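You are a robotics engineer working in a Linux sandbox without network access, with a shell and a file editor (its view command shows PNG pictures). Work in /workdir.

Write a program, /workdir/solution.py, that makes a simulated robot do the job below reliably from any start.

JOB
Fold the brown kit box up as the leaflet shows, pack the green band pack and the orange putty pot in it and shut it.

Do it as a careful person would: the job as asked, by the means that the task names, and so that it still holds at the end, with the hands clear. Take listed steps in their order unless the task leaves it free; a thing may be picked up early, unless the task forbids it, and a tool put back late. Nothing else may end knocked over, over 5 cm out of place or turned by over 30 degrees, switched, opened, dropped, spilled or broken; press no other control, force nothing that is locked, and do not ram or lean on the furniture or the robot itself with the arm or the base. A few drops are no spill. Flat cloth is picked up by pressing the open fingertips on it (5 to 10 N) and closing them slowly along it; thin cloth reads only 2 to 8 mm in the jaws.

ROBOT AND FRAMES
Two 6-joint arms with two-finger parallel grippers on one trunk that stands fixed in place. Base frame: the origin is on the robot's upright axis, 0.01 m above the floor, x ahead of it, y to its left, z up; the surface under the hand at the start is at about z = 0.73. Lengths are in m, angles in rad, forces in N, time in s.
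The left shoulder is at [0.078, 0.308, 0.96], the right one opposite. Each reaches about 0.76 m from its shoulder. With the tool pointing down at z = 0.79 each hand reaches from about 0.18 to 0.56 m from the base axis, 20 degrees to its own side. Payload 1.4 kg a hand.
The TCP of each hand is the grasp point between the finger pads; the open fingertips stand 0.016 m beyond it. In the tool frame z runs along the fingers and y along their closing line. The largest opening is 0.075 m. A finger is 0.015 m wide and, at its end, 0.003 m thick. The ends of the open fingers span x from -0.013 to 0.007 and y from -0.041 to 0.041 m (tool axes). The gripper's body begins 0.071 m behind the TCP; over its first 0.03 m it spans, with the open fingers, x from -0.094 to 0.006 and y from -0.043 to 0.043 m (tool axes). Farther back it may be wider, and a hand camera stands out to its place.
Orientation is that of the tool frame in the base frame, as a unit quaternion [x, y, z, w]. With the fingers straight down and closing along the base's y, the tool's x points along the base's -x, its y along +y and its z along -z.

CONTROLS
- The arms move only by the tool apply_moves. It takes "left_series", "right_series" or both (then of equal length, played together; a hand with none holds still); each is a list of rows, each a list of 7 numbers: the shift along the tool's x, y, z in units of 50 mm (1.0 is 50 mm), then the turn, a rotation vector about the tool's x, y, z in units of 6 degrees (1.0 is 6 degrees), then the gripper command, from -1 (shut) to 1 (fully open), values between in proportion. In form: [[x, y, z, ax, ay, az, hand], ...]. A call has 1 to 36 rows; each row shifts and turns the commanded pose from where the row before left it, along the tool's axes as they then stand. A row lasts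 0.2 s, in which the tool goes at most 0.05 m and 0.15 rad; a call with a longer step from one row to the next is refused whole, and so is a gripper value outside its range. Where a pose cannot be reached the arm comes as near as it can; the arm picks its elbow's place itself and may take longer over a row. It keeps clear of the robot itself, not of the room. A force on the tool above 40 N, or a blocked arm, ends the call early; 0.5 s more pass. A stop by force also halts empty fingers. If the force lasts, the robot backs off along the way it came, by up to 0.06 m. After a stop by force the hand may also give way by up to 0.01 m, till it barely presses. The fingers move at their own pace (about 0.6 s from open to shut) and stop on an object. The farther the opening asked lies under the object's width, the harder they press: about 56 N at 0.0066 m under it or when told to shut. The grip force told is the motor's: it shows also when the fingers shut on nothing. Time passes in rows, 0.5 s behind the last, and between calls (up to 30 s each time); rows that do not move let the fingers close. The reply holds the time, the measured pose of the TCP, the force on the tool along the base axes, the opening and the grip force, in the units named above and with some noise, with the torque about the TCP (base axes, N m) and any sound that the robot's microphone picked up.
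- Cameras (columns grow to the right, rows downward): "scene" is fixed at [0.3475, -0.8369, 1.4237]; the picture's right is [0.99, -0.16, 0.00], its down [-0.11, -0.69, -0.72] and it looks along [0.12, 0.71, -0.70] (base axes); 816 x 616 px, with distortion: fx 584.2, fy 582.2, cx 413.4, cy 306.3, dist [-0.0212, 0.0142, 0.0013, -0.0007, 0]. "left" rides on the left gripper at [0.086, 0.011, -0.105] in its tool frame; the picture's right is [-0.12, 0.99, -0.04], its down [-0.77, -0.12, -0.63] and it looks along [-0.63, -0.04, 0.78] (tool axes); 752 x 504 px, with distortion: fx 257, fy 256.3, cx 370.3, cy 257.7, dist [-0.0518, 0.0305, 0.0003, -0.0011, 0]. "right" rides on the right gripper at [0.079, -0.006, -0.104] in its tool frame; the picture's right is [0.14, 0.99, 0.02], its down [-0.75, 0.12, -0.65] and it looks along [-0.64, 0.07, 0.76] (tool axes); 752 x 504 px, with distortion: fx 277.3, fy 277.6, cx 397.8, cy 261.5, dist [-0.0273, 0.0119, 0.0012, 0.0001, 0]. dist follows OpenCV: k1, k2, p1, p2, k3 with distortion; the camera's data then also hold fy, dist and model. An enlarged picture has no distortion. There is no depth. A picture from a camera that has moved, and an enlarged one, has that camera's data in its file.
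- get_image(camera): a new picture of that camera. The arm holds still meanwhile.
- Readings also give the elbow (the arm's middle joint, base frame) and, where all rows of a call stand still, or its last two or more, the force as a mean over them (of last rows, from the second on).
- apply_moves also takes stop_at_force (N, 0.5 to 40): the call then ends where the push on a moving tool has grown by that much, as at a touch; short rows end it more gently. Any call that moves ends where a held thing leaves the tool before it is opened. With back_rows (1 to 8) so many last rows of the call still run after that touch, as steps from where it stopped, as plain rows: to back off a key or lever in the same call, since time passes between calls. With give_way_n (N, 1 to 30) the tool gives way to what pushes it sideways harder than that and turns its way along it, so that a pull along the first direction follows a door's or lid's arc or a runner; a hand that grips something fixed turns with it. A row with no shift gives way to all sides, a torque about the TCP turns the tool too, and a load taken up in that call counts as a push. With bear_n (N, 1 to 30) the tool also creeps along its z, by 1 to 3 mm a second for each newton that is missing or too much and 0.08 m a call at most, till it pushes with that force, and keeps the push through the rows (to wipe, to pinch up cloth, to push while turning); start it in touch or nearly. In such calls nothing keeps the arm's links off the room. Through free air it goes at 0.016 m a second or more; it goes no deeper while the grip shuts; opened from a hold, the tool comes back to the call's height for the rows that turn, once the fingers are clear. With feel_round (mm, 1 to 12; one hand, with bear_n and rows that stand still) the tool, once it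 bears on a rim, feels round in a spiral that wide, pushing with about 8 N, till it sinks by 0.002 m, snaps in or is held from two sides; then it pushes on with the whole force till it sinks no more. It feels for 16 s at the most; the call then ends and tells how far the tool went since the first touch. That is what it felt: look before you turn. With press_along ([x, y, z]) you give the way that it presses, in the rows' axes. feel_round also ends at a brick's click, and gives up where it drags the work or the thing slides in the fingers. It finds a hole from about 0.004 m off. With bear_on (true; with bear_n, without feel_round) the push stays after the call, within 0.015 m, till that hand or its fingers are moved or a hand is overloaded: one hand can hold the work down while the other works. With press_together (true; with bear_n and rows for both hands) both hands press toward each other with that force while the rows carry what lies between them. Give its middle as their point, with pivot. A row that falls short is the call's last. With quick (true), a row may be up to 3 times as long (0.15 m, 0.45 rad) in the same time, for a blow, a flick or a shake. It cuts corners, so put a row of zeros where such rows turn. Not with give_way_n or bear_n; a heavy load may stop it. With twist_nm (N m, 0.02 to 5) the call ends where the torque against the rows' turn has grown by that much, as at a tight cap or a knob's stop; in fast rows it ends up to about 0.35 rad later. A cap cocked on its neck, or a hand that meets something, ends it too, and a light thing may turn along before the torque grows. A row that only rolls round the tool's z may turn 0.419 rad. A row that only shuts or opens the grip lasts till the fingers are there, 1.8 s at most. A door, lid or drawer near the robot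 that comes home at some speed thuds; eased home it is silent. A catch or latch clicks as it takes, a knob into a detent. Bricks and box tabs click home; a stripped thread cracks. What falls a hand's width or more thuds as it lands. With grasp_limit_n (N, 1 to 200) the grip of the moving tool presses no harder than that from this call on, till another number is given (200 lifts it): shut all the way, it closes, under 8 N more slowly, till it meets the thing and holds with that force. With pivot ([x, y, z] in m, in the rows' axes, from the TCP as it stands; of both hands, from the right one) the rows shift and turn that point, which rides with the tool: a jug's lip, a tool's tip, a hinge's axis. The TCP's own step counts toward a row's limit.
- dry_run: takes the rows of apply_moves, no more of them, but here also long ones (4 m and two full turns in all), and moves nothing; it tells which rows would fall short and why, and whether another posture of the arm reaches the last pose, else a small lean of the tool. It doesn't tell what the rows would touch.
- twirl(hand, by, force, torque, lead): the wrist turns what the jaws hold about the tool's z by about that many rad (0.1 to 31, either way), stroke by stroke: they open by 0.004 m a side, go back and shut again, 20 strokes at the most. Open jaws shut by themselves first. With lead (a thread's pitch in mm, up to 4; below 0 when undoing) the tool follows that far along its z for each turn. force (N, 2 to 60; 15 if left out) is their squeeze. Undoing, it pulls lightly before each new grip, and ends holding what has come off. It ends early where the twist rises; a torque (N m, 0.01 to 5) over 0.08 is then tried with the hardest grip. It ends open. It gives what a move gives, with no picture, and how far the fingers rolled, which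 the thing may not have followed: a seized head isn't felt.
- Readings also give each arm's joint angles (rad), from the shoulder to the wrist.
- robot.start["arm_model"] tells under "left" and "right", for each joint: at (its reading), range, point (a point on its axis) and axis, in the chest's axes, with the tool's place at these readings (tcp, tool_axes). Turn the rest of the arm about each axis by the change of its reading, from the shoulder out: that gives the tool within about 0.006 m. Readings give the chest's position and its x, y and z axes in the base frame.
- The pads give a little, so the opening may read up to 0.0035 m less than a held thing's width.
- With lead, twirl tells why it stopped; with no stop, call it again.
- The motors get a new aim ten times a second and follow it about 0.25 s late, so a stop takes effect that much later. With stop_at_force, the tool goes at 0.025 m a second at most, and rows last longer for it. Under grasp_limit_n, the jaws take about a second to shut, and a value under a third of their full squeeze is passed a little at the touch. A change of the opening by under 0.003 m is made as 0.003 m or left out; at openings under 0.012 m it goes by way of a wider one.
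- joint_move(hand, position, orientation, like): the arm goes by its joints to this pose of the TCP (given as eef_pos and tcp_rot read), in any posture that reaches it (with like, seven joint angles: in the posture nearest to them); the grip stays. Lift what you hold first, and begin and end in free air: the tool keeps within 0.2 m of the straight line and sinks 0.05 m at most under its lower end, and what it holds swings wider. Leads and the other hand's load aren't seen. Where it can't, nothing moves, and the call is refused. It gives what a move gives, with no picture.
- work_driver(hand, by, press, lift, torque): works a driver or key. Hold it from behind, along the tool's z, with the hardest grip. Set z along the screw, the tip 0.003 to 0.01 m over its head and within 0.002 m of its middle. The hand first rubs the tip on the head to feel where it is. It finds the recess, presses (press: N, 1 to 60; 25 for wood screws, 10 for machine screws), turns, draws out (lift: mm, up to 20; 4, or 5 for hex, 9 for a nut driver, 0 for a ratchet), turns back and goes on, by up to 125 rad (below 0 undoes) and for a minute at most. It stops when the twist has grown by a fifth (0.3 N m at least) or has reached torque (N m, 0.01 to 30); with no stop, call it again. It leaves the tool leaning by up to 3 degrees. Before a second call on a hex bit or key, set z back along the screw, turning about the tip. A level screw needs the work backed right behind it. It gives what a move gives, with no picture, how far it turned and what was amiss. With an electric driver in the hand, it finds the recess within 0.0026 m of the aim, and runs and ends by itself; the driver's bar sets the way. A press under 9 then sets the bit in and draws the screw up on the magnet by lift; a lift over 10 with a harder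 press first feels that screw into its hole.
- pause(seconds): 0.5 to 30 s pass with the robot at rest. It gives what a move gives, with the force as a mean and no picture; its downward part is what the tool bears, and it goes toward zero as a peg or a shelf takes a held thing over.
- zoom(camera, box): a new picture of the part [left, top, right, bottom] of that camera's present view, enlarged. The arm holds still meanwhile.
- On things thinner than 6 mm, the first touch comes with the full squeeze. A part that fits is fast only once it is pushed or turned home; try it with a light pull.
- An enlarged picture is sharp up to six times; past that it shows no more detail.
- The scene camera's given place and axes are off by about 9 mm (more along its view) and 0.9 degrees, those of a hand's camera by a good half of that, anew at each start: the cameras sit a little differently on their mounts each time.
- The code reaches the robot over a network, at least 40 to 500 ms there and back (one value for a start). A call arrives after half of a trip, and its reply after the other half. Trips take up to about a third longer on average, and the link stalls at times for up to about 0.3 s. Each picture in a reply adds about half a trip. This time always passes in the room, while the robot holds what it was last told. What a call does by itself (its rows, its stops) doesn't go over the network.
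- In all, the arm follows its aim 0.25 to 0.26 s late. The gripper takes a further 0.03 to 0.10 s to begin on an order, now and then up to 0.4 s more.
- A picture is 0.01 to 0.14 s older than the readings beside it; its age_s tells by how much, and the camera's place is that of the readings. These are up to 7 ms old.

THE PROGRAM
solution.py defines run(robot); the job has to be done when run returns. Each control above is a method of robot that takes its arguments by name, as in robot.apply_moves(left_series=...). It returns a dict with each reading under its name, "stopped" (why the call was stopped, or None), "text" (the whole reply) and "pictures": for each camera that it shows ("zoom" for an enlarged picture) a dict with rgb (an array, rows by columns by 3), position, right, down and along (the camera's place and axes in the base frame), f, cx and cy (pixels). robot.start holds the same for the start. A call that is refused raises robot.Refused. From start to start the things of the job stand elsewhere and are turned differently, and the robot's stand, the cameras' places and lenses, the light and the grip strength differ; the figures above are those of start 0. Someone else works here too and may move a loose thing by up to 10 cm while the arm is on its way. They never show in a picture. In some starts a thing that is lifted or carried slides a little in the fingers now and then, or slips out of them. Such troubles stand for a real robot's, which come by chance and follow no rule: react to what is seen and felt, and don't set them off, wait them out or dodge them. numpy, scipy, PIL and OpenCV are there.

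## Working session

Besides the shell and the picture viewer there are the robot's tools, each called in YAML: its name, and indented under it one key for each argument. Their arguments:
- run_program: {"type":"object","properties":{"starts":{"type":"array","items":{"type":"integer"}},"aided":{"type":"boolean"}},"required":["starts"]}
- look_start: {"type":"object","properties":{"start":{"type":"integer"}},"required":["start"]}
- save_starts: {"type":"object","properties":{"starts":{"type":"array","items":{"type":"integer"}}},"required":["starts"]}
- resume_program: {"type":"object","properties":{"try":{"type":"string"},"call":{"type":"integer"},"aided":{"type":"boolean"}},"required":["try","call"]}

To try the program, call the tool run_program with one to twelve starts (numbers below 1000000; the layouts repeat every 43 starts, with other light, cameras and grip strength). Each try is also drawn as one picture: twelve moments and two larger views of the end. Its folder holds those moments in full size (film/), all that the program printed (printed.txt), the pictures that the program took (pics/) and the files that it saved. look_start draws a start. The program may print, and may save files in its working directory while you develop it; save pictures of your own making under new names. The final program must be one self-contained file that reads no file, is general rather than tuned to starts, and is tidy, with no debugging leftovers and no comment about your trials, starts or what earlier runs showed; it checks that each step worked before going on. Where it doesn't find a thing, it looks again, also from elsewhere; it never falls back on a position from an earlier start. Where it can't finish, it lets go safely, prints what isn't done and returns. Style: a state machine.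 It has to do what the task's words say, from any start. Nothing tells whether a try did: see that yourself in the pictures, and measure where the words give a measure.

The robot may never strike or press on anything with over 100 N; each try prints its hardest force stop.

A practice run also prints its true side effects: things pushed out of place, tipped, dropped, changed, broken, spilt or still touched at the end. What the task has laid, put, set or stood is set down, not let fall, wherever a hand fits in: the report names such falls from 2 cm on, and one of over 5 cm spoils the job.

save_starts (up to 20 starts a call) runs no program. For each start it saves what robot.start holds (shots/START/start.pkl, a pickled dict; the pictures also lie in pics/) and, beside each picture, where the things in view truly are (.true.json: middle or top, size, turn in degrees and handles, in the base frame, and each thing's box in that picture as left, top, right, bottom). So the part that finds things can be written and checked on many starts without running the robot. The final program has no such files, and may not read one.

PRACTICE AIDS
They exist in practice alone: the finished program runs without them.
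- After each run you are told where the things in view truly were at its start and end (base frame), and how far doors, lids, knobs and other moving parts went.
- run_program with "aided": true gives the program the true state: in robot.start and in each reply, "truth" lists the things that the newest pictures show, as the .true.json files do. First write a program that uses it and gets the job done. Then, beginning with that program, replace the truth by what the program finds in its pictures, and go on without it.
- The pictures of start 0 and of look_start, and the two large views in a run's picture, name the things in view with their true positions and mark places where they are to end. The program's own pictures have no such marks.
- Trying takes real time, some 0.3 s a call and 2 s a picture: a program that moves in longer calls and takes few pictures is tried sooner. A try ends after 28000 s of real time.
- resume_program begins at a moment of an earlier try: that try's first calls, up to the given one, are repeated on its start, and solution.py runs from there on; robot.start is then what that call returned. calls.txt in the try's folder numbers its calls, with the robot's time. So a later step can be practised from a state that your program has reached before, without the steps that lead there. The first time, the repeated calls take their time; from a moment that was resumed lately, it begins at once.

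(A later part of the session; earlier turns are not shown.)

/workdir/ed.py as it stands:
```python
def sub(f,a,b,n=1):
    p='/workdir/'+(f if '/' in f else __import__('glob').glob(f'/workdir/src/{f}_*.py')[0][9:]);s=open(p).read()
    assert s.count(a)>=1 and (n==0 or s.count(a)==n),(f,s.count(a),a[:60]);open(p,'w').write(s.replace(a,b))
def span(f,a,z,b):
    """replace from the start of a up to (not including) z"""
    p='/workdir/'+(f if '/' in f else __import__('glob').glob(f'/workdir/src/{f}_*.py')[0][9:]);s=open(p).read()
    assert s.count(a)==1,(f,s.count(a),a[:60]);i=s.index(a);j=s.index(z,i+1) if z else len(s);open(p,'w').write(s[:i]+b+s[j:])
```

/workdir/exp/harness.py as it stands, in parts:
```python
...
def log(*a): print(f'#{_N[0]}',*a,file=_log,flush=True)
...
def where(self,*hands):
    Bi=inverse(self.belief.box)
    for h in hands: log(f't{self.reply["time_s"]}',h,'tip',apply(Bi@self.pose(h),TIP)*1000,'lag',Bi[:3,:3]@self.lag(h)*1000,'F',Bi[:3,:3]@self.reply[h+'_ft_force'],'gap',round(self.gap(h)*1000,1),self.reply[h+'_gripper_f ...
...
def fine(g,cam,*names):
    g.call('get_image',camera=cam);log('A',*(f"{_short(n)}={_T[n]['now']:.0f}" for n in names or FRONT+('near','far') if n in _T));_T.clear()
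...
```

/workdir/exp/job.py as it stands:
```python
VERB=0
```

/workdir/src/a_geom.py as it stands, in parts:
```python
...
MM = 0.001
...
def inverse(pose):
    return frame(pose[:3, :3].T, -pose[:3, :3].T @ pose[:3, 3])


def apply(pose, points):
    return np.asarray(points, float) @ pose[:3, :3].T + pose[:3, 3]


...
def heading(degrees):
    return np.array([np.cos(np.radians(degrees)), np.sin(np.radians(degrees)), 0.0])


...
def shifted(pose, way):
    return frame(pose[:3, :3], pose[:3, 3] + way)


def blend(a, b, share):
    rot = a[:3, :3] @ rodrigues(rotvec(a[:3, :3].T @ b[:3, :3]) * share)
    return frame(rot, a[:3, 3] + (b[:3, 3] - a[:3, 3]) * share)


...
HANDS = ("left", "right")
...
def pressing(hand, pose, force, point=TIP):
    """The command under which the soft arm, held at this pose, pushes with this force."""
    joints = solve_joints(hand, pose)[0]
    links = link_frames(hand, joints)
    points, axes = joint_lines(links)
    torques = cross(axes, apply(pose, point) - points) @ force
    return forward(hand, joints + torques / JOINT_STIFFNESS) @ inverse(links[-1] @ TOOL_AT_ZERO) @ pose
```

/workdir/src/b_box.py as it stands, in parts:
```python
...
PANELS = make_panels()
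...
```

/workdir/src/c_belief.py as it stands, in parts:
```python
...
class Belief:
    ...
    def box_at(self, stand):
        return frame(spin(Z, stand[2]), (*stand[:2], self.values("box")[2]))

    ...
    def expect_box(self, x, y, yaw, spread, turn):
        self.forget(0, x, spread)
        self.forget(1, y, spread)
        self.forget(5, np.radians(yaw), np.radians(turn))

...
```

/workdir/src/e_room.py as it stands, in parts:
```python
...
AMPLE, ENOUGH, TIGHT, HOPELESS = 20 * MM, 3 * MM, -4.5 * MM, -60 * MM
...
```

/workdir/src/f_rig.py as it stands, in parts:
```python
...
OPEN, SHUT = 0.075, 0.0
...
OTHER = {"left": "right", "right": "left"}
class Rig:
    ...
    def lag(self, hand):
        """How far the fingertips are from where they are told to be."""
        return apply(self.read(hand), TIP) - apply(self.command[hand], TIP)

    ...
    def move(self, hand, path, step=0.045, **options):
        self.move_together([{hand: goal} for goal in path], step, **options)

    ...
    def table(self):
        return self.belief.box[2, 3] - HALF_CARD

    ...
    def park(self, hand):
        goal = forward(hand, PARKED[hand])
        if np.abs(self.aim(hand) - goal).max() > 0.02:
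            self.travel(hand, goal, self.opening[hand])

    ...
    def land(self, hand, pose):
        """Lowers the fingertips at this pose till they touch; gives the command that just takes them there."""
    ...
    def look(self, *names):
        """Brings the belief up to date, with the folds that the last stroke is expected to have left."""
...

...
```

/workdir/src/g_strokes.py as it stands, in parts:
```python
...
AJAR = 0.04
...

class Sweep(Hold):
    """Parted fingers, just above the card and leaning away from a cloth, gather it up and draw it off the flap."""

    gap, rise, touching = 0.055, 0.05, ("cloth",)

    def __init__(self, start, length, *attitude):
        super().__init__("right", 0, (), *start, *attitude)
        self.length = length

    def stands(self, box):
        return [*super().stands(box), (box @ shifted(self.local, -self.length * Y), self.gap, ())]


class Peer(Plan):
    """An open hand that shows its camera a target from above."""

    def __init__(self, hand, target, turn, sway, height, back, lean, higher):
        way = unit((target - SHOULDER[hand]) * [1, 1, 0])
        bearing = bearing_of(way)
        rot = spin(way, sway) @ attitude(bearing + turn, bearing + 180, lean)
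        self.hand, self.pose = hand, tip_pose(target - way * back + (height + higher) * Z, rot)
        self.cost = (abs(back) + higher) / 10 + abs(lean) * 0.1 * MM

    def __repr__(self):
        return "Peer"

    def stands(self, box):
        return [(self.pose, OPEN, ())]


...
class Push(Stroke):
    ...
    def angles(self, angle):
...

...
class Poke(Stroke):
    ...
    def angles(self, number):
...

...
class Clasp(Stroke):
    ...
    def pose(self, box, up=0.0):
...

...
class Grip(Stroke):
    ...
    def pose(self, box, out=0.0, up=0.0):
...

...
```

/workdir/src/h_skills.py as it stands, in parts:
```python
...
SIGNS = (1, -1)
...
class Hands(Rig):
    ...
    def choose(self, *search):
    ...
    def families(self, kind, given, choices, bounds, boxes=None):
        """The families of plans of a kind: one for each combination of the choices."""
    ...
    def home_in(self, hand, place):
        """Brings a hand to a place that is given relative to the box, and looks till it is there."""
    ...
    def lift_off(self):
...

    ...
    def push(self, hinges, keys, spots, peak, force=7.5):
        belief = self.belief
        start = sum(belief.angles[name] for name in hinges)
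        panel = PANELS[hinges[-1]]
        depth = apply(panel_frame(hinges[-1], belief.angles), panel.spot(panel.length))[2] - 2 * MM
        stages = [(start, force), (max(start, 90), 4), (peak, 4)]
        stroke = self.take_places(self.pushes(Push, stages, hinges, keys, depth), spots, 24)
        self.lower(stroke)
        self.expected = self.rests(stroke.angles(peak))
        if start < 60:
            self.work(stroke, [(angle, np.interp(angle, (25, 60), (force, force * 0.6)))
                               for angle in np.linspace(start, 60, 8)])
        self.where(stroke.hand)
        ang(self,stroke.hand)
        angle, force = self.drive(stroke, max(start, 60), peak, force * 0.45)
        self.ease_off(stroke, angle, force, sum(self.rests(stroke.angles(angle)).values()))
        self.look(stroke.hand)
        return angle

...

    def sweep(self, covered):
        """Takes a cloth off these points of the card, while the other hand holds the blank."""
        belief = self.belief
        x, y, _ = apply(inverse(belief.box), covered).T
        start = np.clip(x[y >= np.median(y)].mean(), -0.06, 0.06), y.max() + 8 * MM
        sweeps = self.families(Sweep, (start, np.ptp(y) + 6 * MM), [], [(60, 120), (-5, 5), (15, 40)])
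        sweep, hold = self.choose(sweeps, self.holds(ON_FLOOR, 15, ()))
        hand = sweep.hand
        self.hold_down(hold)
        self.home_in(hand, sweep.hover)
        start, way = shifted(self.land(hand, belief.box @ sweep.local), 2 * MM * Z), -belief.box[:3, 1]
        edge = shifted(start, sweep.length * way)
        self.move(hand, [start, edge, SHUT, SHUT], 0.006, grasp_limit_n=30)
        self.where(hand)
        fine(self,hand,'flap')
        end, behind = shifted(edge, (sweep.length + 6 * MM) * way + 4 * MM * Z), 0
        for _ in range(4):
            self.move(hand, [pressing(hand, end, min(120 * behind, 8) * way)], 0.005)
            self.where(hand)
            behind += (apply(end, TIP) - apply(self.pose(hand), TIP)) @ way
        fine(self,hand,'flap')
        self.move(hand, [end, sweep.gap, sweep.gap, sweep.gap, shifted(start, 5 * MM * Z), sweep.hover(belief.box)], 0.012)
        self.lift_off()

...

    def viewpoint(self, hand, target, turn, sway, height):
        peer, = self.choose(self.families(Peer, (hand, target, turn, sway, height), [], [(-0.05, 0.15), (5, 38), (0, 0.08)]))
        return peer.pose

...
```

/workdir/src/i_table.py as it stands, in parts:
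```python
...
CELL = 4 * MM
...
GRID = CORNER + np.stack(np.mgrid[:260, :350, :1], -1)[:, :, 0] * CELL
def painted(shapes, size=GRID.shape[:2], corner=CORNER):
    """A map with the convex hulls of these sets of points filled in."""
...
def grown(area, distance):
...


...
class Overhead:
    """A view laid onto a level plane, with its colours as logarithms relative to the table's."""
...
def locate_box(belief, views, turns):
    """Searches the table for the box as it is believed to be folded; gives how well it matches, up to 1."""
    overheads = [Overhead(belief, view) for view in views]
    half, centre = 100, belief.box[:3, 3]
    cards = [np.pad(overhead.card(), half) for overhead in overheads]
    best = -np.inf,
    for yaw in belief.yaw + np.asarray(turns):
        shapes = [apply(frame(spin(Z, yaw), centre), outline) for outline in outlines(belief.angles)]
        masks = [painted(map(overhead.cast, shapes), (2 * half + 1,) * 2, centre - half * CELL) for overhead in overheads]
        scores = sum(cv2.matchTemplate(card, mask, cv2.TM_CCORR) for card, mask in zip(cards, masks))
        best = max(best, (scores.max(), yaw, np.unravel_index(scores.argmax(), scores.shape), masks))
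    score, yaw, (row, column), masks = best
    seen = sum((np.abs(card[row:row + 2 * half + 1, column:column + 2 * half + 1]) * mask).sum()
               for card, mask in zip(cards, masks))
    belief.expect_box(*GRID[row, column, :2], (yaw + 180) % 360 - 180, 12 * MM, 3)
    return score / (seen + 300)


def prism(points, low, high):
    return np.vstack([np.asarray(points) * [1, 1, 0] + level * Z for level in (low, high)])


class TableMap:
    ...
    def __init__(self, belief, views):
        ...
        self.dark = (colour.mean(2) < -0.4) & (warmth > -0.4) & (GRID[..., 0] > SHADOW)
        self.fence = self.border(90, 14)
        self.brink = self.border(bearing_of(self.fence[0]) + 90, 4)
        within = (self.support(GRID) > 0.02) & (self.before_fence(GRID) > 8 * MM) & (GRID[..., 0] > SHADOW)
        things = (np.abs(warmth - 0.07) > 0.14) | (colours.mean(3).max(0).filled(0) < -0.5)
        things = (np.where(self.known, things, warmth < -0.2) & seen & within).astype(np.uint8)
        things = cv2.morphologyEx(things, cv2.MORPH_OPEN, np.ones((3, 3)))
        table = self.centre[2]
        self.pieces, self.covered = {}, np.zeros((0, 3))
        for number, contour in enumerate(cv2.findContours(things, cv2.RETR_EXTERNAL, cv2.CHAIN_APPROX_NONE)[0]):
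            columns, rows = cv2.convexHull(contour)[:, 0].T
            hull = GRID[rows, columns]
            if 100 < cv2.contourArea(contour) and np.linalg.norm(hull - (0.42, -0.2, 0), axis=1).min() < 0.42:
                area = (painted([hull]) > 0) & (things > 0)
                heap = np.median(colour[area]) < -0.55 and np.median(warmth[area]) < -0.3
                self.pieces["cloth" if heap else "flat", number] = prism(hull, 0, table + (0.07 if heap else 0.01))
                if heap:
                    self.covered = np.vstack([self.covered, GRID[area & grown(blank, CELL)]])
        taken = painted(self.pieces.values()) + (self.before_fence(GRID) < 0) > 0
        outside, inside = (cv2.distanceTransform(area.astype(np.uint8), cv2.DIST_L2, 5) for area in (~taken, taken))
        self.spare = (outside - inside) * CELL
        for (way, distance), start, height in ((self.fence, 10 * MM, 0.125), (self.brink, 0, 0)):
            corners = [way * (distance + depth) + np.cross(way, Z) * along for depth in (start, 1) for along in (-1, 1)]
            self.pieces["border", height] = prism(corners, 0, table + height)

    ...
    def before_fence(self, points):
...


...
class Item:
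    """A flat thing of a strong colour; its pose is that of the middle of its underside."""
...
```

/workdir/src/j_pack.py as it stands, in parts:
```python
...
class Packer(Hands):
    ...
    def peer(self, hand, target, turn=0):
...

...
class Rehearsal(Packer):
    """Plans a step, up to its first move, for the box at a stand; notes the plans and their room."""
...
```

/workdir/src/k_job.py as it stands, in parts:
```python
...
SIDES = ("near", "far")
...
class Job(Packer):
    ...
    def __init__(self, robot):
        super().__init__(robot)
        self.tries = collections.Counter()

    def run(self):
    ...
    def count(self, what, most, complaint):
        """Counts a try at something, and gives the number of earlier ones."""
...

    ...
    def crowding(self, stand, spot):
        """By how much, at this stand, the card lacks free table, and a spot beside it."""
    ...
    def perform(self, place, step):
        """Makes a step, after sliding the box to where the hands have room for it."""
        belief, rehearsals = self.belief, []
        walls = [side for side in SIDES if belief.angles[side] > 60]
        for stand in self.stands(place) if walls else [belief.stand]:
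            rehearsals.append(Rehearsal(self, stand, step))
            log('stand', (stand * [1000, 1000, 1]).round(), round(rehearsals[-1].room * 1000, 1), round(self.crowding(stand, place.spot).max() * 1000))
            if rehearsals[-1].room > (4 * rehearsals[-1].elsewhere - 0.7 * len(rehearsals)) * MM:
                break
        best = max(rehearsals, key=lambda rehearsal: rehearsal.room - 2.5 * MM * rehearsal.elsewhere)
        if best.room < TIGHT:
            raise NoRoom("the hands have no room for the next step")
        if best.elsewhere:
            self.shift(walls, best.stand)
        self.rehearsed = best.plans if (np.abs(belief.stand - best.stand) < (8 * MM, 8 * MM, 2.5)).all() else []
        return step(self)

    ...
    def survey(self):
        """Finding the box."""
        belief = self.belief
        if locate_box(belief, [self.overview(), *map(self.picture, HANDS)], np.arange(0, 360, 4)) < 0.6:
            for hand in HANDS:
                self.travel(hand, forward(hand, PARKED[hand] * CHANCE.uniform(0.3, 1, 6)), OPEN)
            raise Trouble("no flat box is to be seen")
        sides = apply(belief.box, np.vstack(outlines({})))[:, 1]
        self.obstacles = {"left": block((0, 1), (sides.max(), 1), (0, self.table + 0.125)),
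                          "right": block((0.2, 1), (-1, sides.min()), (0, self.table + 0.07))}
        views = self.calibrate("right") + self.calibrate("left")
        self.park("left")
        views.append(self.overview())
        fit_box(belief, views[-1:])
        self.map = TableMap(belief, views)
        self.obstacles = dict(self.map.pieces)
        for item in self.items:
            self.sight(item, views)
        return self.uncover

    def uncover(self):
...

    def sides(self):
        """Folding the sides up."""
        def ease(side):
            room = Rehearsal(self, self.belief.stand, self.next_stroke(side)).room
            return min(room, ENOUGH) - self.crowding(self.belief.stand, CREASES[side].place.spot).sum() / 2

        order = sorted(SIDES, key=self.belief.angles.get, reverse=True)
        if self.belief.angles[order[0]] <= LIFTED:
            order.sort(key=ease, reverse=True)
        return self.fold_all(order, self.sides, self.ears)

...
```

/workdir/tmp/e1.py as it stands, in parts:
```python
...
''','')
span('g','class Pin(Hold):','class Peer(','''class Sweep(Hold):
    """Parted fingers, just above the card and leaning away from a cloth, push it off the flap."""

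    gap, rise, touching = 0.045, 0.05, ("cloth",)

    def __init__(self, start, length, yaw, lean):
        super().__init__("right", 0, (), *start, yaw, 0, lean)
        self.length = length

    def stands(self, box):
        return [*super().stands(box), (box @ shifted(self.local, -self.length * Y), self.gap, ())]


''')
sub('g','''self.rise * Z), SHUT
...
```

```bash
cd /workdir && cat src/j_pack.py; cat ed.py; cat F; sed -n 1,200p fake.py | cut -c1-220 | head -70
```

```text
# ----------------------------------------------------------------------------
# Packing
# ----------------------------------------------------------------------------

STOWAGE = np.array([78, 65]) * MM
PINCH = 11 * MM


def stowed_by(item, place):
    """How far an item at this place in the box keeps from where wings and flap come down."""
    return STOWAGE - np.abs(apply(place, item.body)[:, :2]).max(0)


def straddle(lean, roll, gap):
    """The tool with its lowest fingertip on the ground and the middle of its pads over the origin."""
    rot = spin(Y, -lean) @ DOWN
    pose = frame(spin(X, roll)) @ tip_pose(rot[:, 2] * 9 * MM, rot, TIP - 4 * MM * X * (1 - abs(rot[2, 0])))
    return shifted(pose, -min(apply(pose, lowest_tip(rot, side * gap / 2))[2] for side in SIGNS) * Z)


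class Take(Plan):
    """The jaws take an item by its sides, after it has been drawn aside; closing, they turn it square."""

    touching = ("flat",)

    def __init__(self, item, hand, end, aside, turn, lean, roll, along, slack):
        self.item, self.hand, self.aside, self.lean, self.along = item, hand, aside, lean, along
        askew = 0 if item.round else abs(turn)
        self.gap = min(item.size[1] + slack + 0.55 * MM * askew, OPEN)
        self.local = frame(spin(Z, end), aside * Y) @ frame(spin(Z, turn), along * X) @ straddle(lean, roll, self.gap)
        self.cost = (lean ** 2 / 130 + roll ** 2 / 8 + askew ** 2 / 15 + 3.5 * abs(aside / MM) ** 0.5) * MM
        self.cost += 0.2 * (along / item.size[0]) ** 2 + 2 * (22 * MM - slack)
        self.text = f"Take {hand} {item.name[:5]} e{end:.0f} s{aside*1000:.0f} t{turn:.0f} l{lean:.0f} r{roll:.0f} a{along*1000:.0f} g{self.gap*1000:.0f}"

    def __repr__(self):
        return self.text

    def pose(self, up):
        return shifted(self.item.pose @ self.local, up * Z)

    def stands(self, box):
        return [(self.pose(up), self.gap, ()) for up in (3 * MM, 0.05)]


class Nudge(Plan):
    """Shut fingertips feel for the top of a long item, hook behind it and draw it to where it can be taken."""

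    touching = ("flat",)

    def __init__(self, take, hand, veer, turn, lean):
        self.hand, self.item, self.aside = hand, take.item, take.aside
        bearing = bearing_of(self.item.pose[:3, 3] - SHOULDER[hand]) + veer
        self.rot = attitude(bearing + turn, bearing + 180, lean)
        self.berth = (9 + 7 * np.tan(np.radians(lean))) * MM
        self.cost = (lean ** 2 / 130 + turn ** 2 / 400) * MM
        self.text = f"Nudge {hand} v{veer:.0f} t{turn:.0f} l{lean:.0f}"

    def __repr__(self):
        return self.text

    def pose(self, up, aside=0):
        return tip_pose(apply(self.item.pose, (0, aside, self.item.size[2] + up)), self.rot, lowest_tip(self.rot))

    def path(self):
        behind = -np.sign(self.aside) * (self.item.size[1] / 2 + self.berth)
        end = behind + self.aside + np.sign(self.aside) * 6 * MM
        return [self.pose(up * MM, aside) for up, aside in ((8, 0), (8, behind), (-12, behind), (-12, end), (40, end))]

    def stands(self, box):
        return [(pose, SHUT, ()) for pose in (self.pose(0.05), *self.path())]


class Put(Plan):
    """Sets a held item down in the box; if the hand leans less than it did, the floor turns it level in the jaws."""

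    def __init__(self, item, other, others, hand, taken, about, turn, x, y, lean, roll):
        self.item, self.hand, self.gap, self.tilt = item, hand, item.size[1] + 9 * MM, abs(lean - taken)
        self.place = frame(spin(Z, about + turn), (x, y, HALF_CARD))
        self.local = straddle(lean, roll, self.gap)
        fingers = apply(self.pose(IDENTITY, 0), hand_parts(round(self.gap, 3))[:2].reshape(-1, 3))
        reach = (np.vstack([apply(self.place, item.body), fingers]) @ ROUND.T).max(0)
        apart = max(((apply(place, other.body) @ ROUND.T).min(0) - reach).max() for place in others)
        self.spare = np.r_[2 * stowed_by(item, self.place), apart - (8 * MM if other.packed is None else 0)]
        self.cost = (self.tilt ** 2 / 40 + roll ** 2 / 4) * MM
        self.text = f"Put {hand} {x*1000:.0f},{y*1000:.0f} y{about+turn:.0f} l{lean:.0f} r{roll:.0f} {self.spare*1000}"

    def __repr__(self):
        return self.text

    def pose(self, box, up):
        along = 0 if self.item.round else apply(self.item.grip, TIP - PINCH * Z)[0]
        return box @ self.place @ shifted(self.local, along * X + up * Z)

    def hover(self, box):
        return self.pose(box, 0.075 + 0.7 * self.item.size[0] * np.sin(np.radians(self.tilt)))

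    def stands(self, box):
        return [(pose, self.gap, ()) for pose in (self.pose(box, 2 * MM), self.pose(box, 0.04), self.hover(box))]


class Packer(Hands):
    """Finds the items, takes them and sets them down in the box."""

    def __init__(self, robot):
        super().__init__(robot)
        self.items, self.map, self.taken = make_items(), None, None

    @property
    def loose(self):
        return [item for item in self.items if item.packed is None]

    def sight(self, item, views):
        """Takes in where these views show an item lying; tells whether they do."""
        pose, share = max((item.find(self.belief, self.map, view) for view in views), key=lambda found: found[1])
        report_item(item, pose, share)
        if share > 0.6:
            if item.pose is not None and pose[:3, 0] @ item.pose[:3, 0] < 0:
                pose = pose @ frame(spin(Z, 180))
            item.pose, self.obstacles[item.name] = pose, apply(pose, item.bulk)
            place = inverse(self.belief.box) @ pose
            if self.locked and stowed_by(item, place).min() > -4 * MM:
                item.packed = place
                del self.obstacles[item.name]
        return share > 0.6

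    def seek(self, item):
        """Looks for an item where it was last seen, and then all over the table."""
        centre = self.belief.box[:3, 3]
        targets = [] if item.pose is None else [item.pose[:3, 3]]
        for target in targets + [centre + way for way in (0.15 * X, 0 * X, 0.12 * X - 0.15 * Y)]:
            for hand, turn in itertools.product(HANDS[::1 if target[1] > -0.05 else -1], (0, 45)):
                with contextlib.suppress(NoRoom):
                    view = self.peer(hand, target, turn)
                    for other in self.loose:
                        if other is not item:
                            self.sight(other, [view])
                    if self.sight(item, [view]):
                        return
        raise Trouble("the %s is not to be seen" % item.name)

    def peer(self, hand, target, turn=0):
        self.park(OTHER[hand])
        self.travel(hand, self.viewpoint(hand, target, turn, 0, 0.13), OPEN)
        return self.picture(hand)

    def takes(self, item):
        found = []
        for hand in HANDS:
            way = (item.pose[:3, 3] - SHOULDER[hand])[:2]
            far = np.interp(np.linalg.norm(way), (0.5, 0.7), (0, 1))
            if item.round:
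                choices, turn, along = [[bearing_of(way) - bearing_of(item.pose[:3, 0])], [0]], 100 - 75 * far, 9 * MM
            else:
                nearer = -np.sign(item.pose[0, 1])
                choices, turn, along = [(0, 180), np.array([0, 35, 85, 130, -40]) * MM * nearer], 22, 32 * MM
            found += self.families(Take, (item, hand), choices,
                                   [(-turn, turn), (45 * far - 10, 55), (-10, 10), (-along, 0), (13 * MM, 22 * MM)])
        return found

    def puts(self, take):
        other, = (each for each in self.items if each is not take.item)
        others = [other.packed] if other.packed is not None else other.berths
        return self.families(Put, (take.item, other, others, take.hand, take.lean), [(-90, -45, 0, 45, 90) * 2],
                             [(-25, 25), (-0.05, 0.05), (-0.038, 0.038), (-15, 35), (-8, 8)])

    def choose_for(self, item, families):
        """The best plan for handling an item, which does not count as being in the way itself."""
        body = self.obstacles.pop(item.name)
        try:
            return self.choose(families)[0]
        finally:
            self.obstacles[item.name] = body

    def fetch(self, item):
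        """Takes an item in such a way that it can be put into the box, or first draws it aside for that."""
        take = self.choose_for(item, self.takes(item))
        item.grip = shifted(straddle(take.lean, 0, 0), take.along * X + 2 * MM * Z)
        self.choose_for(item, self.puts(take))
        if take.aside:
            self.nudge(self.choose_for(item, self.families(Nudge, (take,), [HANDS * 2], [(-40, 40), (-90, 90), (15, 60)])))
        else:
            self.take(take)

    def approach(self, plan, gap):
        """Brings the fingertips down beside an item, if it still lies there; gives the trim that this needs."""
        hand, item, expected = plan.hand, plan.item, plan.pose(0.05)
        self.park(OTHER[hand])
        self.travel(hand, expected, gap)
        seen = self.sight(item, [self.picture(hand)])
        if not seen or np.linalg.norm(apply(plan.pose(0.05), WRIST) - apply(expected, WRIST)) > 0.02:
            raise Trouble("the %s is no longer where it was" % item.name)
        return (self.land(hand, plan.pose(0)) - plan.pose(0))[:3, 3]

    def nudge(self, nudge):
        trim = self.approach(nudge, SHUT)
        self.move(nudge.hand, [shifted(pose, trim) for pose in nudge.path()], 0.006)

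    def take(self, take):
        hand, item = take.hand, take.item
        trim = self.approach(take, take.gap)
        self.move(hand, [shifted(take.pose(2.5 * MM), trim), SHUT, SHUT], 0.01, grasp_limit_n=14)
        self.where(hand)
        if not -6 * MM < self.gap(hand) - item.size[1] < 9 * MM:
            raise Trouble("the jaws have missed the %s" % item.name)
        self.taken = take
        del self.obstacles[item.name]
        self.move(hand, [take.pose(0.05)], 0.02)

    def carrying(self, hand):
        return bool(self.taken) and self.taken.hand == hand and self.gap(hand) > self.taken.item.size[1] / 2

    def carry(self, goal):
        hand, item = self.taken.hand, self.taken.item
        space = self.space(hand)
        space.load = apply(inverse(item.grip), block(*zip(item.body.min(0) - 8 * MM, item.body.max(0) + 8 * MM)))[None]
        self.move(hand, space.route(self.aim(hand), goal, self.gap(hand)), 0.03)
        self.anchor(hand)

    def check_grip(self):
        """Sees how the item now sits in the jaws, and where the box is below it."""
        hand, item = self.taken.hand, self.taken.item
        view = self.picture(hand)
        camera, (rays, plain) = self.belief.camera(view)[0], item.rays(view)
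        if not self.carrying(hand):
            raise Trouble("the %s has slipped out of the jaws" % item.name)
        pose = self.pose(hand) @ inverse(item.grip)
        own = unit(rays) @ unit(apply(inverse(camera), pose[:3, 3])) > 0.8
        if own.any():
            seen, share = item.fit(camera, rays[own], plain[own], [pose], (0.012, 0.001, 0.004, 0.02, 0.15, 0.02))
            log('in hand', round(share, 2), (inverse(pose) @ seen)[:3, 3] * 1000, np.degrees(rotvec((inverse(pose) @ seen)[:3, :3])))
            pose = seen if share > 0.3 else pose
        item.grip = inverse(pose) @ self.pose(hand)
        view.hide([apply(inverse(camera) @ pose, item.body[::5])])
        self.take_in([view], {})

    def put(self):
        hand, item, belief = self.taken.hand, self.taken.item, self.belief
        put, = self.choose(self.puts(self.taken))
        self.carry(put.hover(belief.box))
        self.check_grip()
        trim = self.settle(hand, put.hover(belief.box))
        self.set_down(shifted(put.pose(belief.box, 0), trim), put.gap, 0.075)
        item.pose = belief.box @ put.place
        if not self.sight(item, [self.picture(hand)]):
            self.seek(item)

    def set_down(self, pose, gap, lift):
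        hand = self.taken.hand
        self.move(hand, [shifted(pose, 1.5 * MM * Z)], 0.01, stop_at_force=GUARD)
        self.where(hand)
        self.taken = None
        self.move(hand, [gap, gap, gap, shifted(pose, lift * Z)], 0.015)


class Rehearsal(Packer):
    """Plans a step, up to its first move, for the box at a stand; notes the plans and their room."""

    def __init__(self, hands, stand, step):
        vars(self).update(vars(hands), belief=copy.deepcopy(hands.belief), stand=stand, plans=[], room=np.inf)
        self.elsewhere = (stand != hands.belief.stand).any()
        if self.elsewhere:
            self.hold = None
            self.belief.expect_box(*stand, MM, 1)
        with contextlib.suppress(Trouble):
            step(self)

    def choose(self, *search):
        room, plans = roomiest(*search)
        self.room = min(self.room, room)
        self.plans.append(plans)
        return plans or self.travel()

    @property
    def strain(self):
        return sum(plan.cost for plans in self.plans for plan in plans or ()) - 20 * min(self.room, ENOUGH)

    def travel(self, *_):
        raise Trouble("a rehearsal makes no moves")

    move = travel
def sub(f,a,b,n=1):
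    p='/workdir/'+(f if '/' in f else __import__('glob').glob(f'/workdir/src/{f}_*.py')[0][9:]);s=open(p).read()
    assert s.count(a)>=1 and (n==0 or s.count(a)==n),(f,s.count(a),a[:60]);open(p,'w').write(s.replace(a,b))
def span(f,a,z,b):
    """replace from the start of a up to (not including) z"""
    p='/workdir/'+(f if '/' in f else __import__('glob').glob(f'/workdir/src/{f}_*.py')[0][9:]);s=open(p).read()
    assert s.count(a)==1,(f,s.count(a),a[:60]);i=s.index(a);j=s.index(z,i+1) if z else len(s);open(p,'w').write(s[:i]+b+s[j:])
#!/bin/bash
python3 fake.py "$@" | grep -v ' roomiest '; for s in "$@"; do echo "-- $s"; grep -E 'planned (Take|Nudge)|roomiest.*(Put|Take|Nudge)|stand|TROUB' tmp/fake$s/log.txt | sed -E 's/^#[0-9]+ //; s/planned |roomiest //; s/  +/ /g; s/\. / /g; s/\.\]/]/; s/ \[ ?[0-9.-]+ [0-9.-]+ [0-9. -]+\]$//' | tr '\n' ';' | cut -c1-700; echo; done
"""offline kinematic stand-in: python3 fake.py starts... (uses solution.py); no physics, no vision"""
import os;os.environ["OMP_NUM_THREADS"]=os.environ["OPENBLAS_NUM_THREADS"]="1"
import sys,pickle,glob,json,os,time
import numpy as np
from scipy.spatial.transform import Rotation as Ro
def load(s):
    os.makedirs(f'/workdir/tmp/fake{s}',exist_ok=True);os.chdir(f'/workdir/tmp/fake{s}')
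    G={'__name__':'sol'};exec(compile(open('/workdir/solution.py').read(),'/workdir/solution.py','exec'),G)
    st=pickle.load(open(f'/workdir/shots/{s}/start.pkl','rb'));T={}
    for f in glob.glob(f'/workdir/shots/{s}/pics/*.true.json'):
        d=json.load(open(f))
        for t in (d if isinstance(d,list) else d.get('things',d)): T[t['name']]=t
    st['truth']=list(T.values())
    class R:
        start=st;Refused=BlockingIOError
        def __init__(s): s.r={k:v for k,v in st.items() if k!='truth'};s.r['text']='';s.r['stopped']=None;s.r['pictures']=dict(st['pictures'],zoom=st['pictures']['scene'])
        def apply_moves(s,**a):
            s.r=dict(s.r)
            for h in('left','right'):
                rows=a.get(h+'_series',[])
                for row in rows:
                    assert np.linalg.norm(row[:3])<=1.001 and np.linalg.norm(row[3:6])*6<=8.6,row
                    q=Ro.from_quat(s.r[h+'_tcp_rot']);s.r[h+'_eef_pos']=s.r[h+'_eef_pos']+q.apply(row[:3])*.05
                    s.r[h+'_tcp_rot']=(q*Ro.from_rotvec(np.radians(row[3:6])*6)).as_quat();s.r[h+'_finger_gap']=(row[6]+1)/2*.075
                    if (lambda q,st:st<-.004 or (q<G['JOINT_LOW']-.02).any() or (q>G['JOINT_HIGH']+.02).any())(*G['solve_joints'](h,G['frame'](Ro.from_quat(s.r[h+'_tcp_rot']).as_matrix(),s.r[h+'_eef_pos']))): G['log']('F
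                if rows: n=len(rows)
            s.r['time_s']=round(s.r['time_s']+n*.2+1,1);return s.r
        def get_image(s,**a): return s.r
        zoom=pause=get_image
    G['fit_box']=lambda b,v,*a,**k:[(100,100)]*len(v);G['find_fingertips']=lambda *a:True;G['save']=lambda *a:0
    Rig=G['Rig'];Rig.picture=lambda s,n:s.scene
    Rig.land=lambda s,h,p,*a,**k:s.move(h,[p]) or p;Rig.felt_height=lambda *a:0
    G['FAKE']=True;G['START']=s
    if os.path.exists('/workdir/exp/fakehooks.py'): exec(compile(open('/workdir/exp/fakehooks.py').read(),'/workdir/exp/fakehooks.py','exec'),G)
    return G,R()
def one(s):
    G,r=load(s);t=time.time();G['run'](r);G['_log'].close()
    L=open('log.txt').read().split('\n')
    rooms=[l.split()[2:4] if ' roomiest ' in l else l.split()[-2:] for l in L if ' stand ' in l or ' roomiest ' in l and 'Grip' not in l and 'Peer' not in l]
    out=f"{s} cpu{time.time()-t:.0f} t{r.r['time_s']:.0f} n{G['_N'][0]} short{sum('FAKE SHORT' in l for l in L)} shifts{sum('Grip' in l for l in L)} "+' '.join(f'{float(x):.0f}' for x,c in rooms)
    if any('Traceback' in l for l in L): out+='\n   '+' > '.join(l.split(', ')[-1][3:]+':'+l.split(', ')[-2][5:] for l in L if l.startswith('  File'))+' '+[l for l in L if l.strip()][-1]
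    return out+"".join("\n   "+' '.join(l.split())[:190] for l,m in zip(L,L[1:]) if " roomiest -" in l and float(l.split()[2])<-3 or 'TROUBLE' in l and 'no room' not in l)
if __name__=='__main__':
    from multiprocessing import Pool
    for o in Pool(2).imap(one,[int(a) for a in sys.argv[1:]] or range(20)): print(o,flush=True)
```

```bash
cd /workdir && cat > tmp/e5.py <<'EOF'
from ed import *
span('g','class Sweep(Hold):','class Peer(Plan):','''class Pin(Hold):
    """Parted fingers, leaning away from a cloth, slide off the flap, gather the cloth and press it onto the table."""

    gap, rise, touching = 0.06, 0.05, ("cloth",)

    def __init__(self, start, length, *attitude):
        super().__init__("right", 10, (), *start, *attitude)
        self.length = length

    def stands(self, box):
        return [*super().stands(box), (box @ shifted(self.local, -self.length * Y), self.gap, ())]


''')
span('h','    def sweep(self, covered):','    def viewpoint(','''    def grips(self, walls, stand):
        return self.families(Grip, (), [walls, HANDS, SIGNS], [(-48, 48), (-0.055, 0.055)],
                             [self.belief.box, self.belief.box_at(stand)])

    def grip_wall(self, grip):
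        self.lift_off()
        self.park(OTHER[grip.hand])
        self.home_in(grip.hand, grip.hover)
        box = self.belief.box
        self.move(grip.hand, [grip.pose(box, 6 * MM, 0.04), grip.pose(box, 6 * MM), (grip.pose(box), SHUT), SHUT],
                  0.015, grasp_limit_n=30)
        self.where(grip.hand)

    def slide(self, grip, stand):
        box, goal = self.belief.box, self.belief.box_at(stand)
        self.move(grip.hand, [grip.pose(blend(box, goal, share), 0, 2 * MM) for share in np.linspace(0, 1, 6)], 0.012)
        self.where(*HANDS)
        goal = shifted(goal, self.lag(grip.hand) * [1, 1, 0])
        self.move(grip.hand, [grip.pose(goal), (grip.pose(goal, 6 * MM), AJAR), AJAR, grip.pose(goal, 6 * MM, 0.06)], 0.012)
        self.belief.expect_box(*goal[:2, 3], stand[2], 6 * MM, 3)

    def shift(self, walls, stand):
        """Slides the box to another stand by one of its upright walls."""
        grip, = self.choose(self.grips(walls, stand))
        self.grip_wall(grip)
        self.slide(grip, stand)
        self.look(grip.hand, "scene")

    def draw_out(self, walls, covered):
        """Draws the blank from under a cloth that lies on these points, while the other hand keeps the cloth in place."""
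        belief, way = self.belief, self.belief.box[:3, 1]
        x, y, _ = apply(inverse(belief.box), covered).T
        spot = np.clip(x[y >= np.median(y)].mean(), -0.06, 0.06), y.max() + 8 * MM
        stand = belief.stand + 0.065 * way
        pins = self.families(Pin, (spot, np.ptp(y) + 20 * MM), [], [(60, 120), (-5, 5), (15, 40)])
        pin, grip = self.choose(pins, self.grips(walls, stand))
        hand = pin.hand
        self.grip_wall(grip)
        self.home_in(hand, pin.hover)
        start = shifted(self.land(hand, belief.box @ pin.local), 2 * MM * Z)
        end = shifted(start, -pin.length * way)
        pinning = pressing(hand, shifted(end, -4 * MM * Z), -pin.force * Z)
        self.move(hand, [start, end, SHUT, SHUT, pinning], 0.006, grasp_limit_n=30)
        self.where(hand)
        fine(self,hand,'flap')
        self.slide(grip, stand)
        fine(self,hand,'flap')
        self.move(hand, [end, pin.gap, pin.gap, pin.gap, *(shifted(start, up * Z) for up in (5 * MM, 0.08))], 0.012)
        self.look(grip.hand, "scene")

''')
span('k','        return self.uncover\n','    def sides(self):','''        self.covered = cloth_on_flap(belief, views)
        return self.sides

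    def uncover(self):
        """Drawing the blank from under a cloth."""
        self.count("uncover", 3, "the cloth clings to the card")
        self.draw_out(self.walls, self.covered)
        view = self.peer("right", apply(self.belief.box, PANELS["flap"].hinge))
        self.covered = cloth_on_flap(self.belief, [view])
        return self.sides

''')
sub('k','''        order = sorted(SIDES, key=self.belief.angles.get, reverse=True)
''','''        if self.walls and len(self.covered) >= 8:
            return self.uncover
        order = sorted(SIDES, key=self.belief.angles.get, reverse=True)
''')
sub('k','''        belief, rehearsals = self.belief, []
        walls = [side for side in SIDES if belief.angles[side] > 60]
        for stand in self.stands(place) if walls else''','''        belief, rehearsals = self.belief, []
        for stand in self.stands(place) if self.walls else''')
sub('k','self.shift(walls, best.stand)','self.shift(self.walls, best.stand)')
sub('k','''        self.tries = collections.Counter()
''','''        self.tries, self.covered = collections.Counter(), []

    @property
    def walls(self):
        """The sides by which the box can be gripped."""
        return [side for side in SIDES if self.belief.angles[side] > 60]
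''')
sub('i','''        self.pieces, self.covered = {}, np.zeros((0, 3))
''','''        self.pieces = {}
''')
sub('i','''                if heap:
                    self.covered = np.vstack([self.covered, GRID[area & grown(blank, CELL)]])
''','')
sub('i','''def prism(points, low, high):''','''def table_colours(belief, views):
    """The colours that the views show on the table, masked where they do not see it."""
    overheads = [Overhead(belief, view) for view in views]
    return np.ma.array([o.colour for o in overheads], mask=[np.dstack([~o.seen] * 3) for o in overheads])


def cloth_on_flap(belief, views):
    """The points of the flat flap on which something of a cold colour lies."""
    warmth = np.ma.median(table_colours(belief, views), 0).filled(0) @ (1, 0, -1)
    cold = cv2.morphologyEx((warmth < -0.3).astype(np.uint8), cv2.MORPH_OPEN, np.ones((3, 3))) > 0
    return GRID[cold & grown(painted([apply(belief.box, PANELS["flap"].outline)]), CELL)]


def prism(points, low, high):''')
sub('i','''        overheads = [Overhead(belief, view) for view in views]
        colours = np.ma.array([o.colour for o in overheads], mask=[np.dstack([~o.seen] * 3) for o in overheads])
''','''        colours = table_colours(belief, views)
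''')
EOF
PYTHONPATH=. python3 tmp/e5.py && cat src/b_box.py | sed -n 1,72p; cat exp/fakehooks.py | cut -c1-250
```

```text
# ----------------------------------------------------------------------------
# The box: origin in the middle of its floor, y to the front wall, x to the far side
# ----------------------------------------------------------------------------

HALF_CARD = 1.5 * MM


class Panel:
    """A stiff panel of the blank: its hinge and its outline, in mm, as the blank lies flat."""

    def __init__(self, parent, hinge, outward, outline):
        self.parent = parent
        self.outward = np.asarray(outward, float)
        self.hinge = self.outward * hinge * MM
        self.axis = np.cross(self.outward, Z)
        points = np.array([(x, y, 0.0) for x, y in outline]) * MM
        area = np.cross(points, np.roll(points, -1, 0))[:, 2].sum()
        self.outline = points if area > 0 else points[::-1]
        self.length = ((points - self.hinge) @ self.outward).max()
        self.slab = block(*zip(points.min(0) - HALF_CARD * Z, points.max(0) + HALF_CARD * Z))
        self.hinge = self.hinge + self.axis * (self.slab.mean(0) @ self.axis)
        self.pivot = pivot(self.hinge, self.axis)

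    def spot(self, out, along=0.0, up=0.0):
        """The point so far out from the hinge's middle, along the hinge and above the card's middle."""
        return self.hinge + out * self.outward + along * self.axis + up * Z


def make_panels():
    def mirrored(half):
        return half + [(-x, y) for x, y in half[::-1]]

    def flipped(points, sx, sy=1):
        return [(sx * x, sy * y) for x, y in points]

    side = [(91.5, -78), (143.2, -78), (143.2, 78), (91.5, 78)]
    ear = [(94.6, 78), (141.5, 78), (141.5, 117), (131.4, 137), (94.6, 137)]
    wing = [(87.2, -140.7), (93.3, -140.9), (103.5, -147.5), (116, -161), (124.6, -174.7),
            (132.5, -190), (132.5, -263.5), (87.2, -281.5)]
    panels = {
        "floor": Panel(None, 0, Y, mirrored([(91.5, -81.5), (91.5, 81.5)])),
        "front": Panel("floor", 81.5, Y, mirrored([(91.3, 81.5), (91.3, 134.5)])),
        "rim": Panel("front", 134.5, Y, mirrored([(87.6, 134.5), (87.6, 141.4)])),
        "inner": Panel("rim", 141.4, Y, mirrored([(87.6, 141.4), (84.5, 189.8)])),
        "back": Panel("floor", 81.5, -Y, mirrored([(91.3, -81.5), (91.3, -134.6)])),
        "lid": Panel("back", 134.6, -Y, mirrored([(87.2, -134.6), (87.2, -287.3)])),
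        "flap": Panel("lid", 287.3, -Y, mirrored([(83.3, -287.3), (71.3, -333)])),
    }
    for name, sx in (("near", -1), ("far", 1)):
        panels[name] = Panel("floor", 91.5, sx * X, flipped(side, sx))
        panels[name + " front ear"] = Panel(name, 78, Y, flipped(ear, sx))
        panels[name + " back ear"] = Panel(name, 78, -Y, flipped(ear, sx, -1))
        panels[name + " wing"] = Panel("lid", 87.2, sx * X, flipped(wing, sx))
    return panels


PANELS = make_panels()
HINGES = [name for name in PANELS if name != "floor"]


def panel_frame(name, angles):
    """The move from a panel's place in the flat blank to its folded place."""
    if name == "floor":
        return IDENTITY
    panel = PANELS[name]
    return panel_frame(panel.parent, angles) @ turned(panel.pivot, math.radians(angles.get(name, 0.0)))


def panel_frames(angles):
    return {name: panel_frame(name, angles) for name in PANELS}
import glob
_gap=Rig.gap
Rig.gap=lambda s,h:max(_gap(s,h),.0045,getattr(s,'_w',{}).get(h,0))
def _take_in(s,views,folds,u=0):
    for n,a in folds.items(): s.belief.expect(n,90 if folds.get('lid')==85 else a,1)
    for n in HINGES: s.belief.expect(n,s.belief.angles[n],1)
    s.expected={}
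Rig.take_in=_take_in;fine=ang=lambda *a:0
def _survey(s):
    T=_truth(s.robot.start);g=restore(s.robot,sorted(glob.glob(f'/workdir/runs/071_start{START}/ck0[012]*'))[0][14:]);s.belief=g.belief
    s.map=TableMap(g.belief,g.views) if hasattr(g,'views') else g.map;s.obstacles=dict(s.map.pieces)
    for it in s.items: t=T[it.name];it.pose=frame(spin(Z,t['yaw']),(*t['centre'][:2],s.table+.01));s.sight(it,[0])
    for h in HANDS: s.park(h)
    if os.environ.get('PACK'):
        dx,dy,dt=eval(os.environ['PACK'])
        for it in s.items: it.pose=shifted(it.pose,np.array([dx,dy,0])*MM)@frame(spin(Z,dt));s.sight(it,[0])
        s.locked=tuple(ROLLED)
        for n in HINGES: s.belief.expect(n,{'back':42,'lid':22,'flap':68,'far wing':97,'near wing':97}.get(n,90),1)
        s.belief.expect_box(*[x for x,_ in zip(s.stands(LID_PLACE),'a')][0],MM,1)
        return s.pack
    return s.uncover
_survey.__doc__='s';Job.survey=_survey
def _find(it,b,m,v): return it.pose,1
Item.find=_find;report_item=lambda *a:0;Packer.check_grip=lambda s:0
_tk=Packer.take;_sd=Packer.set_down;_dr=Packer.nudge
def _take(s,t):
    it=t.item;s._w=dict.fromkeys(HANDS,it.size[1])
    try: _tk(s,t)
    finally: s._w={s.taken.hand:it.size[1]} if s.taken else {}
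def _set(s,*a): s._w={};_sd(s,*a)
def _nudge(s,n):
    _dr(s,n);n.item.pose=n.item.pose@frame(None,n.aside*Y)
Packer.take=_take;Packer.set_down=_set;Packer.nudge=_nudge
_bd=Hands.bear_down
def _b(s,*a): _bd(s,*a);s.heard='click'
Hands.bear_down=_b
```

```bash
cd /workdir && cat > tmp/e6.py <<'EOF'
from ed import *
sub('k','''        self.count("uncover", 3, "the cloth clings to the card")
        self.draw_out(self.walls, self.covered)
''','''        self.tries["draw"] += 1
        self.draw_out(self.walls, self.covered, min(0.065, self.map.before_fence(self.belief.box[:3, 3]) - 0.205))
''')
sub('k','len(self.covered) >= 8:','len(self.covered) >= (8, 20, np.inf)[self.tries["draw"]]:')
sub('h','def draw_out(self, walls, covered):','def draw_out(self, walls, covered, distance):')
sub('h','stand = belief.stand + 0.065 * way','stand = belief.stand + distance * way')
sub('k','''        self.tries["draw"] += 1
        self.draw_out(self.walls, self.covered, min(0.065, self.map.before_fence(self.belief.box[:3, 3]) - 0.205))
''','''        self.draw_out(self.walls, self.covered, min(0.065, self.map.before_fence(self.belief.box[:3, 3]) - 0.205))
        self.tries["draw"] += 1
''')
sub('exp/fakehooks.py','    return s.uncover','    s.covered=getattr(s.map,"covered",[]) if START in(1,7) else []\n    if START in(1,7): s.covered=apply(s.belief.box,[(x*MM,y*MM,0) for x in range(-10,30,4) for y in range(-336,-316,4)])\n    return s.sides')
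sub('exp/fakehooks.py','Item.find=_find;','cloth_on_flap=lambda *a:[];Item.find=_find;')
EOF
PYTHONPATH=. python3 tmp/e6.py && ./mk exp/job.py && time python3 fake.py 1 7; grep -E "Grip|uncover" tmp/fake1/log.txt tmp/fake7/log.txt | cut -c1-200 | head -20
```

```text
1 cpu84 t882 n365 short0 shifts5 9 8 11 5 9 14 1 2 14 -6 -16 4 2 8 8 14 3 6 12 8 14 3 13 16 6 7 2
7 cpu210 t1046 n405 short0 shifts9 5 2 9 10 12 17 -13 -11 1 -17 -15 -5 -7 -14 10 -7 -1 -1 -13 -8 -8 -2 2 12 -8 8 3 3 10 9 -60 10 8 10 9 16 3 12 12 7 7 3
tmp/fake1/log.txt:#47 roomiest -2.5 37 Hold right [   9. -312.] lean [-0. 27.] x [-0.1 -0.9] Grip left far at-55 f1 p-38 g0 ['2:-2 p6-4'] []
tmp/fake1/log.txt:#59 roomiest 16.0 1 Grip right far at-1 f-1 p0 g0
tmp/fake1/log.txt:#164 roomiest 24.1 1 Grip right near at-0 f1 p0 g0
tmp/fake1/log.txt:#210 roomiest 19.9 1 Grip right near at0 f1 p-0 g0
tmp/fake1/log.txt:#294 roomiest 18.9 1 Grip left near at0 f-1 p-1 g0
tmp/fake7/log.txt:#48 roomiest 1.8 20 Hold right [   8. -312.] lean [-3. 24.] x [-0.2 -0.9] Grip left far at-52 f1 p-17 g0
tmp/fake7/log.txt:#60 roomiest 9.7 1 Grip right far at0 f-1 p-1 g0
tmp/fake7/log.txt:#125 roomiest 9.6 1 Grip right far at-0 f-1 p-0 g0
tmp/fake7/log.txt:#149 roomiest 18.6 1 Grip right far at0 f-1 p-0 g0
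tmp/fake7/log.txt:#171 roomiest 16.0 1 Grip right far at-1 f-1 p0 g0
tmp/fake7/log.txt:#188 roomiest 15.9 1 Grip right far at0 f-1 p-0 g0
tmp/fake7/log.txt:#240 roomiest 13.9 2 Grip right far at2 f-1 p7 g0
tmp/fake7/log.txt:#270 roomiest 15.8 1 Grip left far at1 f1 p2 g0
tmp/fake7/log.txt:#331 roomiest 14.2 2 Grip right far at9 f-1 p10 g0
real	3m31.311s
user	4m51.431s
sys	0m0.419s
```

```bash
cd /workdir && cat > tmp/e7.py <<'EOF'
from ed import *
sub('k','''        self.draw_out(self.walls, self.covered, min(0.065, self.map.before_fence(self.belief.box[:3, 3]) - 0.205))
''','''        belief = self.belief
        distance = min(0.06, self.map.before_fence(belief.box[:3, 3]) - 0.205)

        def ease(stand):
            room = Rehearsal(self, belief.stand, lambda hands: hands.draw_out(self.walls, self.covered, stand)).room
            log('draw', stand * 1000, room * 1000, self.crowding(stand, (0, 0)) * 1000)
            return min(room, ENOUGH) - self.crowding(stand, (0, 0)).sum() / 2

        stands = [belief.stand + distance * heading(belief.yaw + bearing) for bearing in (90, 75, 105, 120)]
        self.draw_out(self.walls, self.covered, max(stands, key=ease))
''')
sub('k','''        view = self.peer("right", apply(self.belief.box, PANELS["flap"].hinge))
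        self.covered = cloth_on_flap(self.belief, [view])
''','''        self.covered = cloth_on_flap(belief, [self.peer("right", apply(belief.box, PANELS["flap"].hinge))])
        log('covered', len(self.covered))
''')
sub('k','''        self.covered = cloth_on_flap(belief, views)
''','''        self.covered = cloth_on_flap(belief, views)
        log('covered', len(self.covered))
''')
sub('h','def draw_out(self, walls, covered, distance):','def draw_out(self, walls, covered, stand):')
sub('h','        stand = belief.stand + distance * way\n','')
EOF
PYTHONPATH=. python3 tmp/e7.py && ./mk exp/job.py
```

```text
(no output)
```

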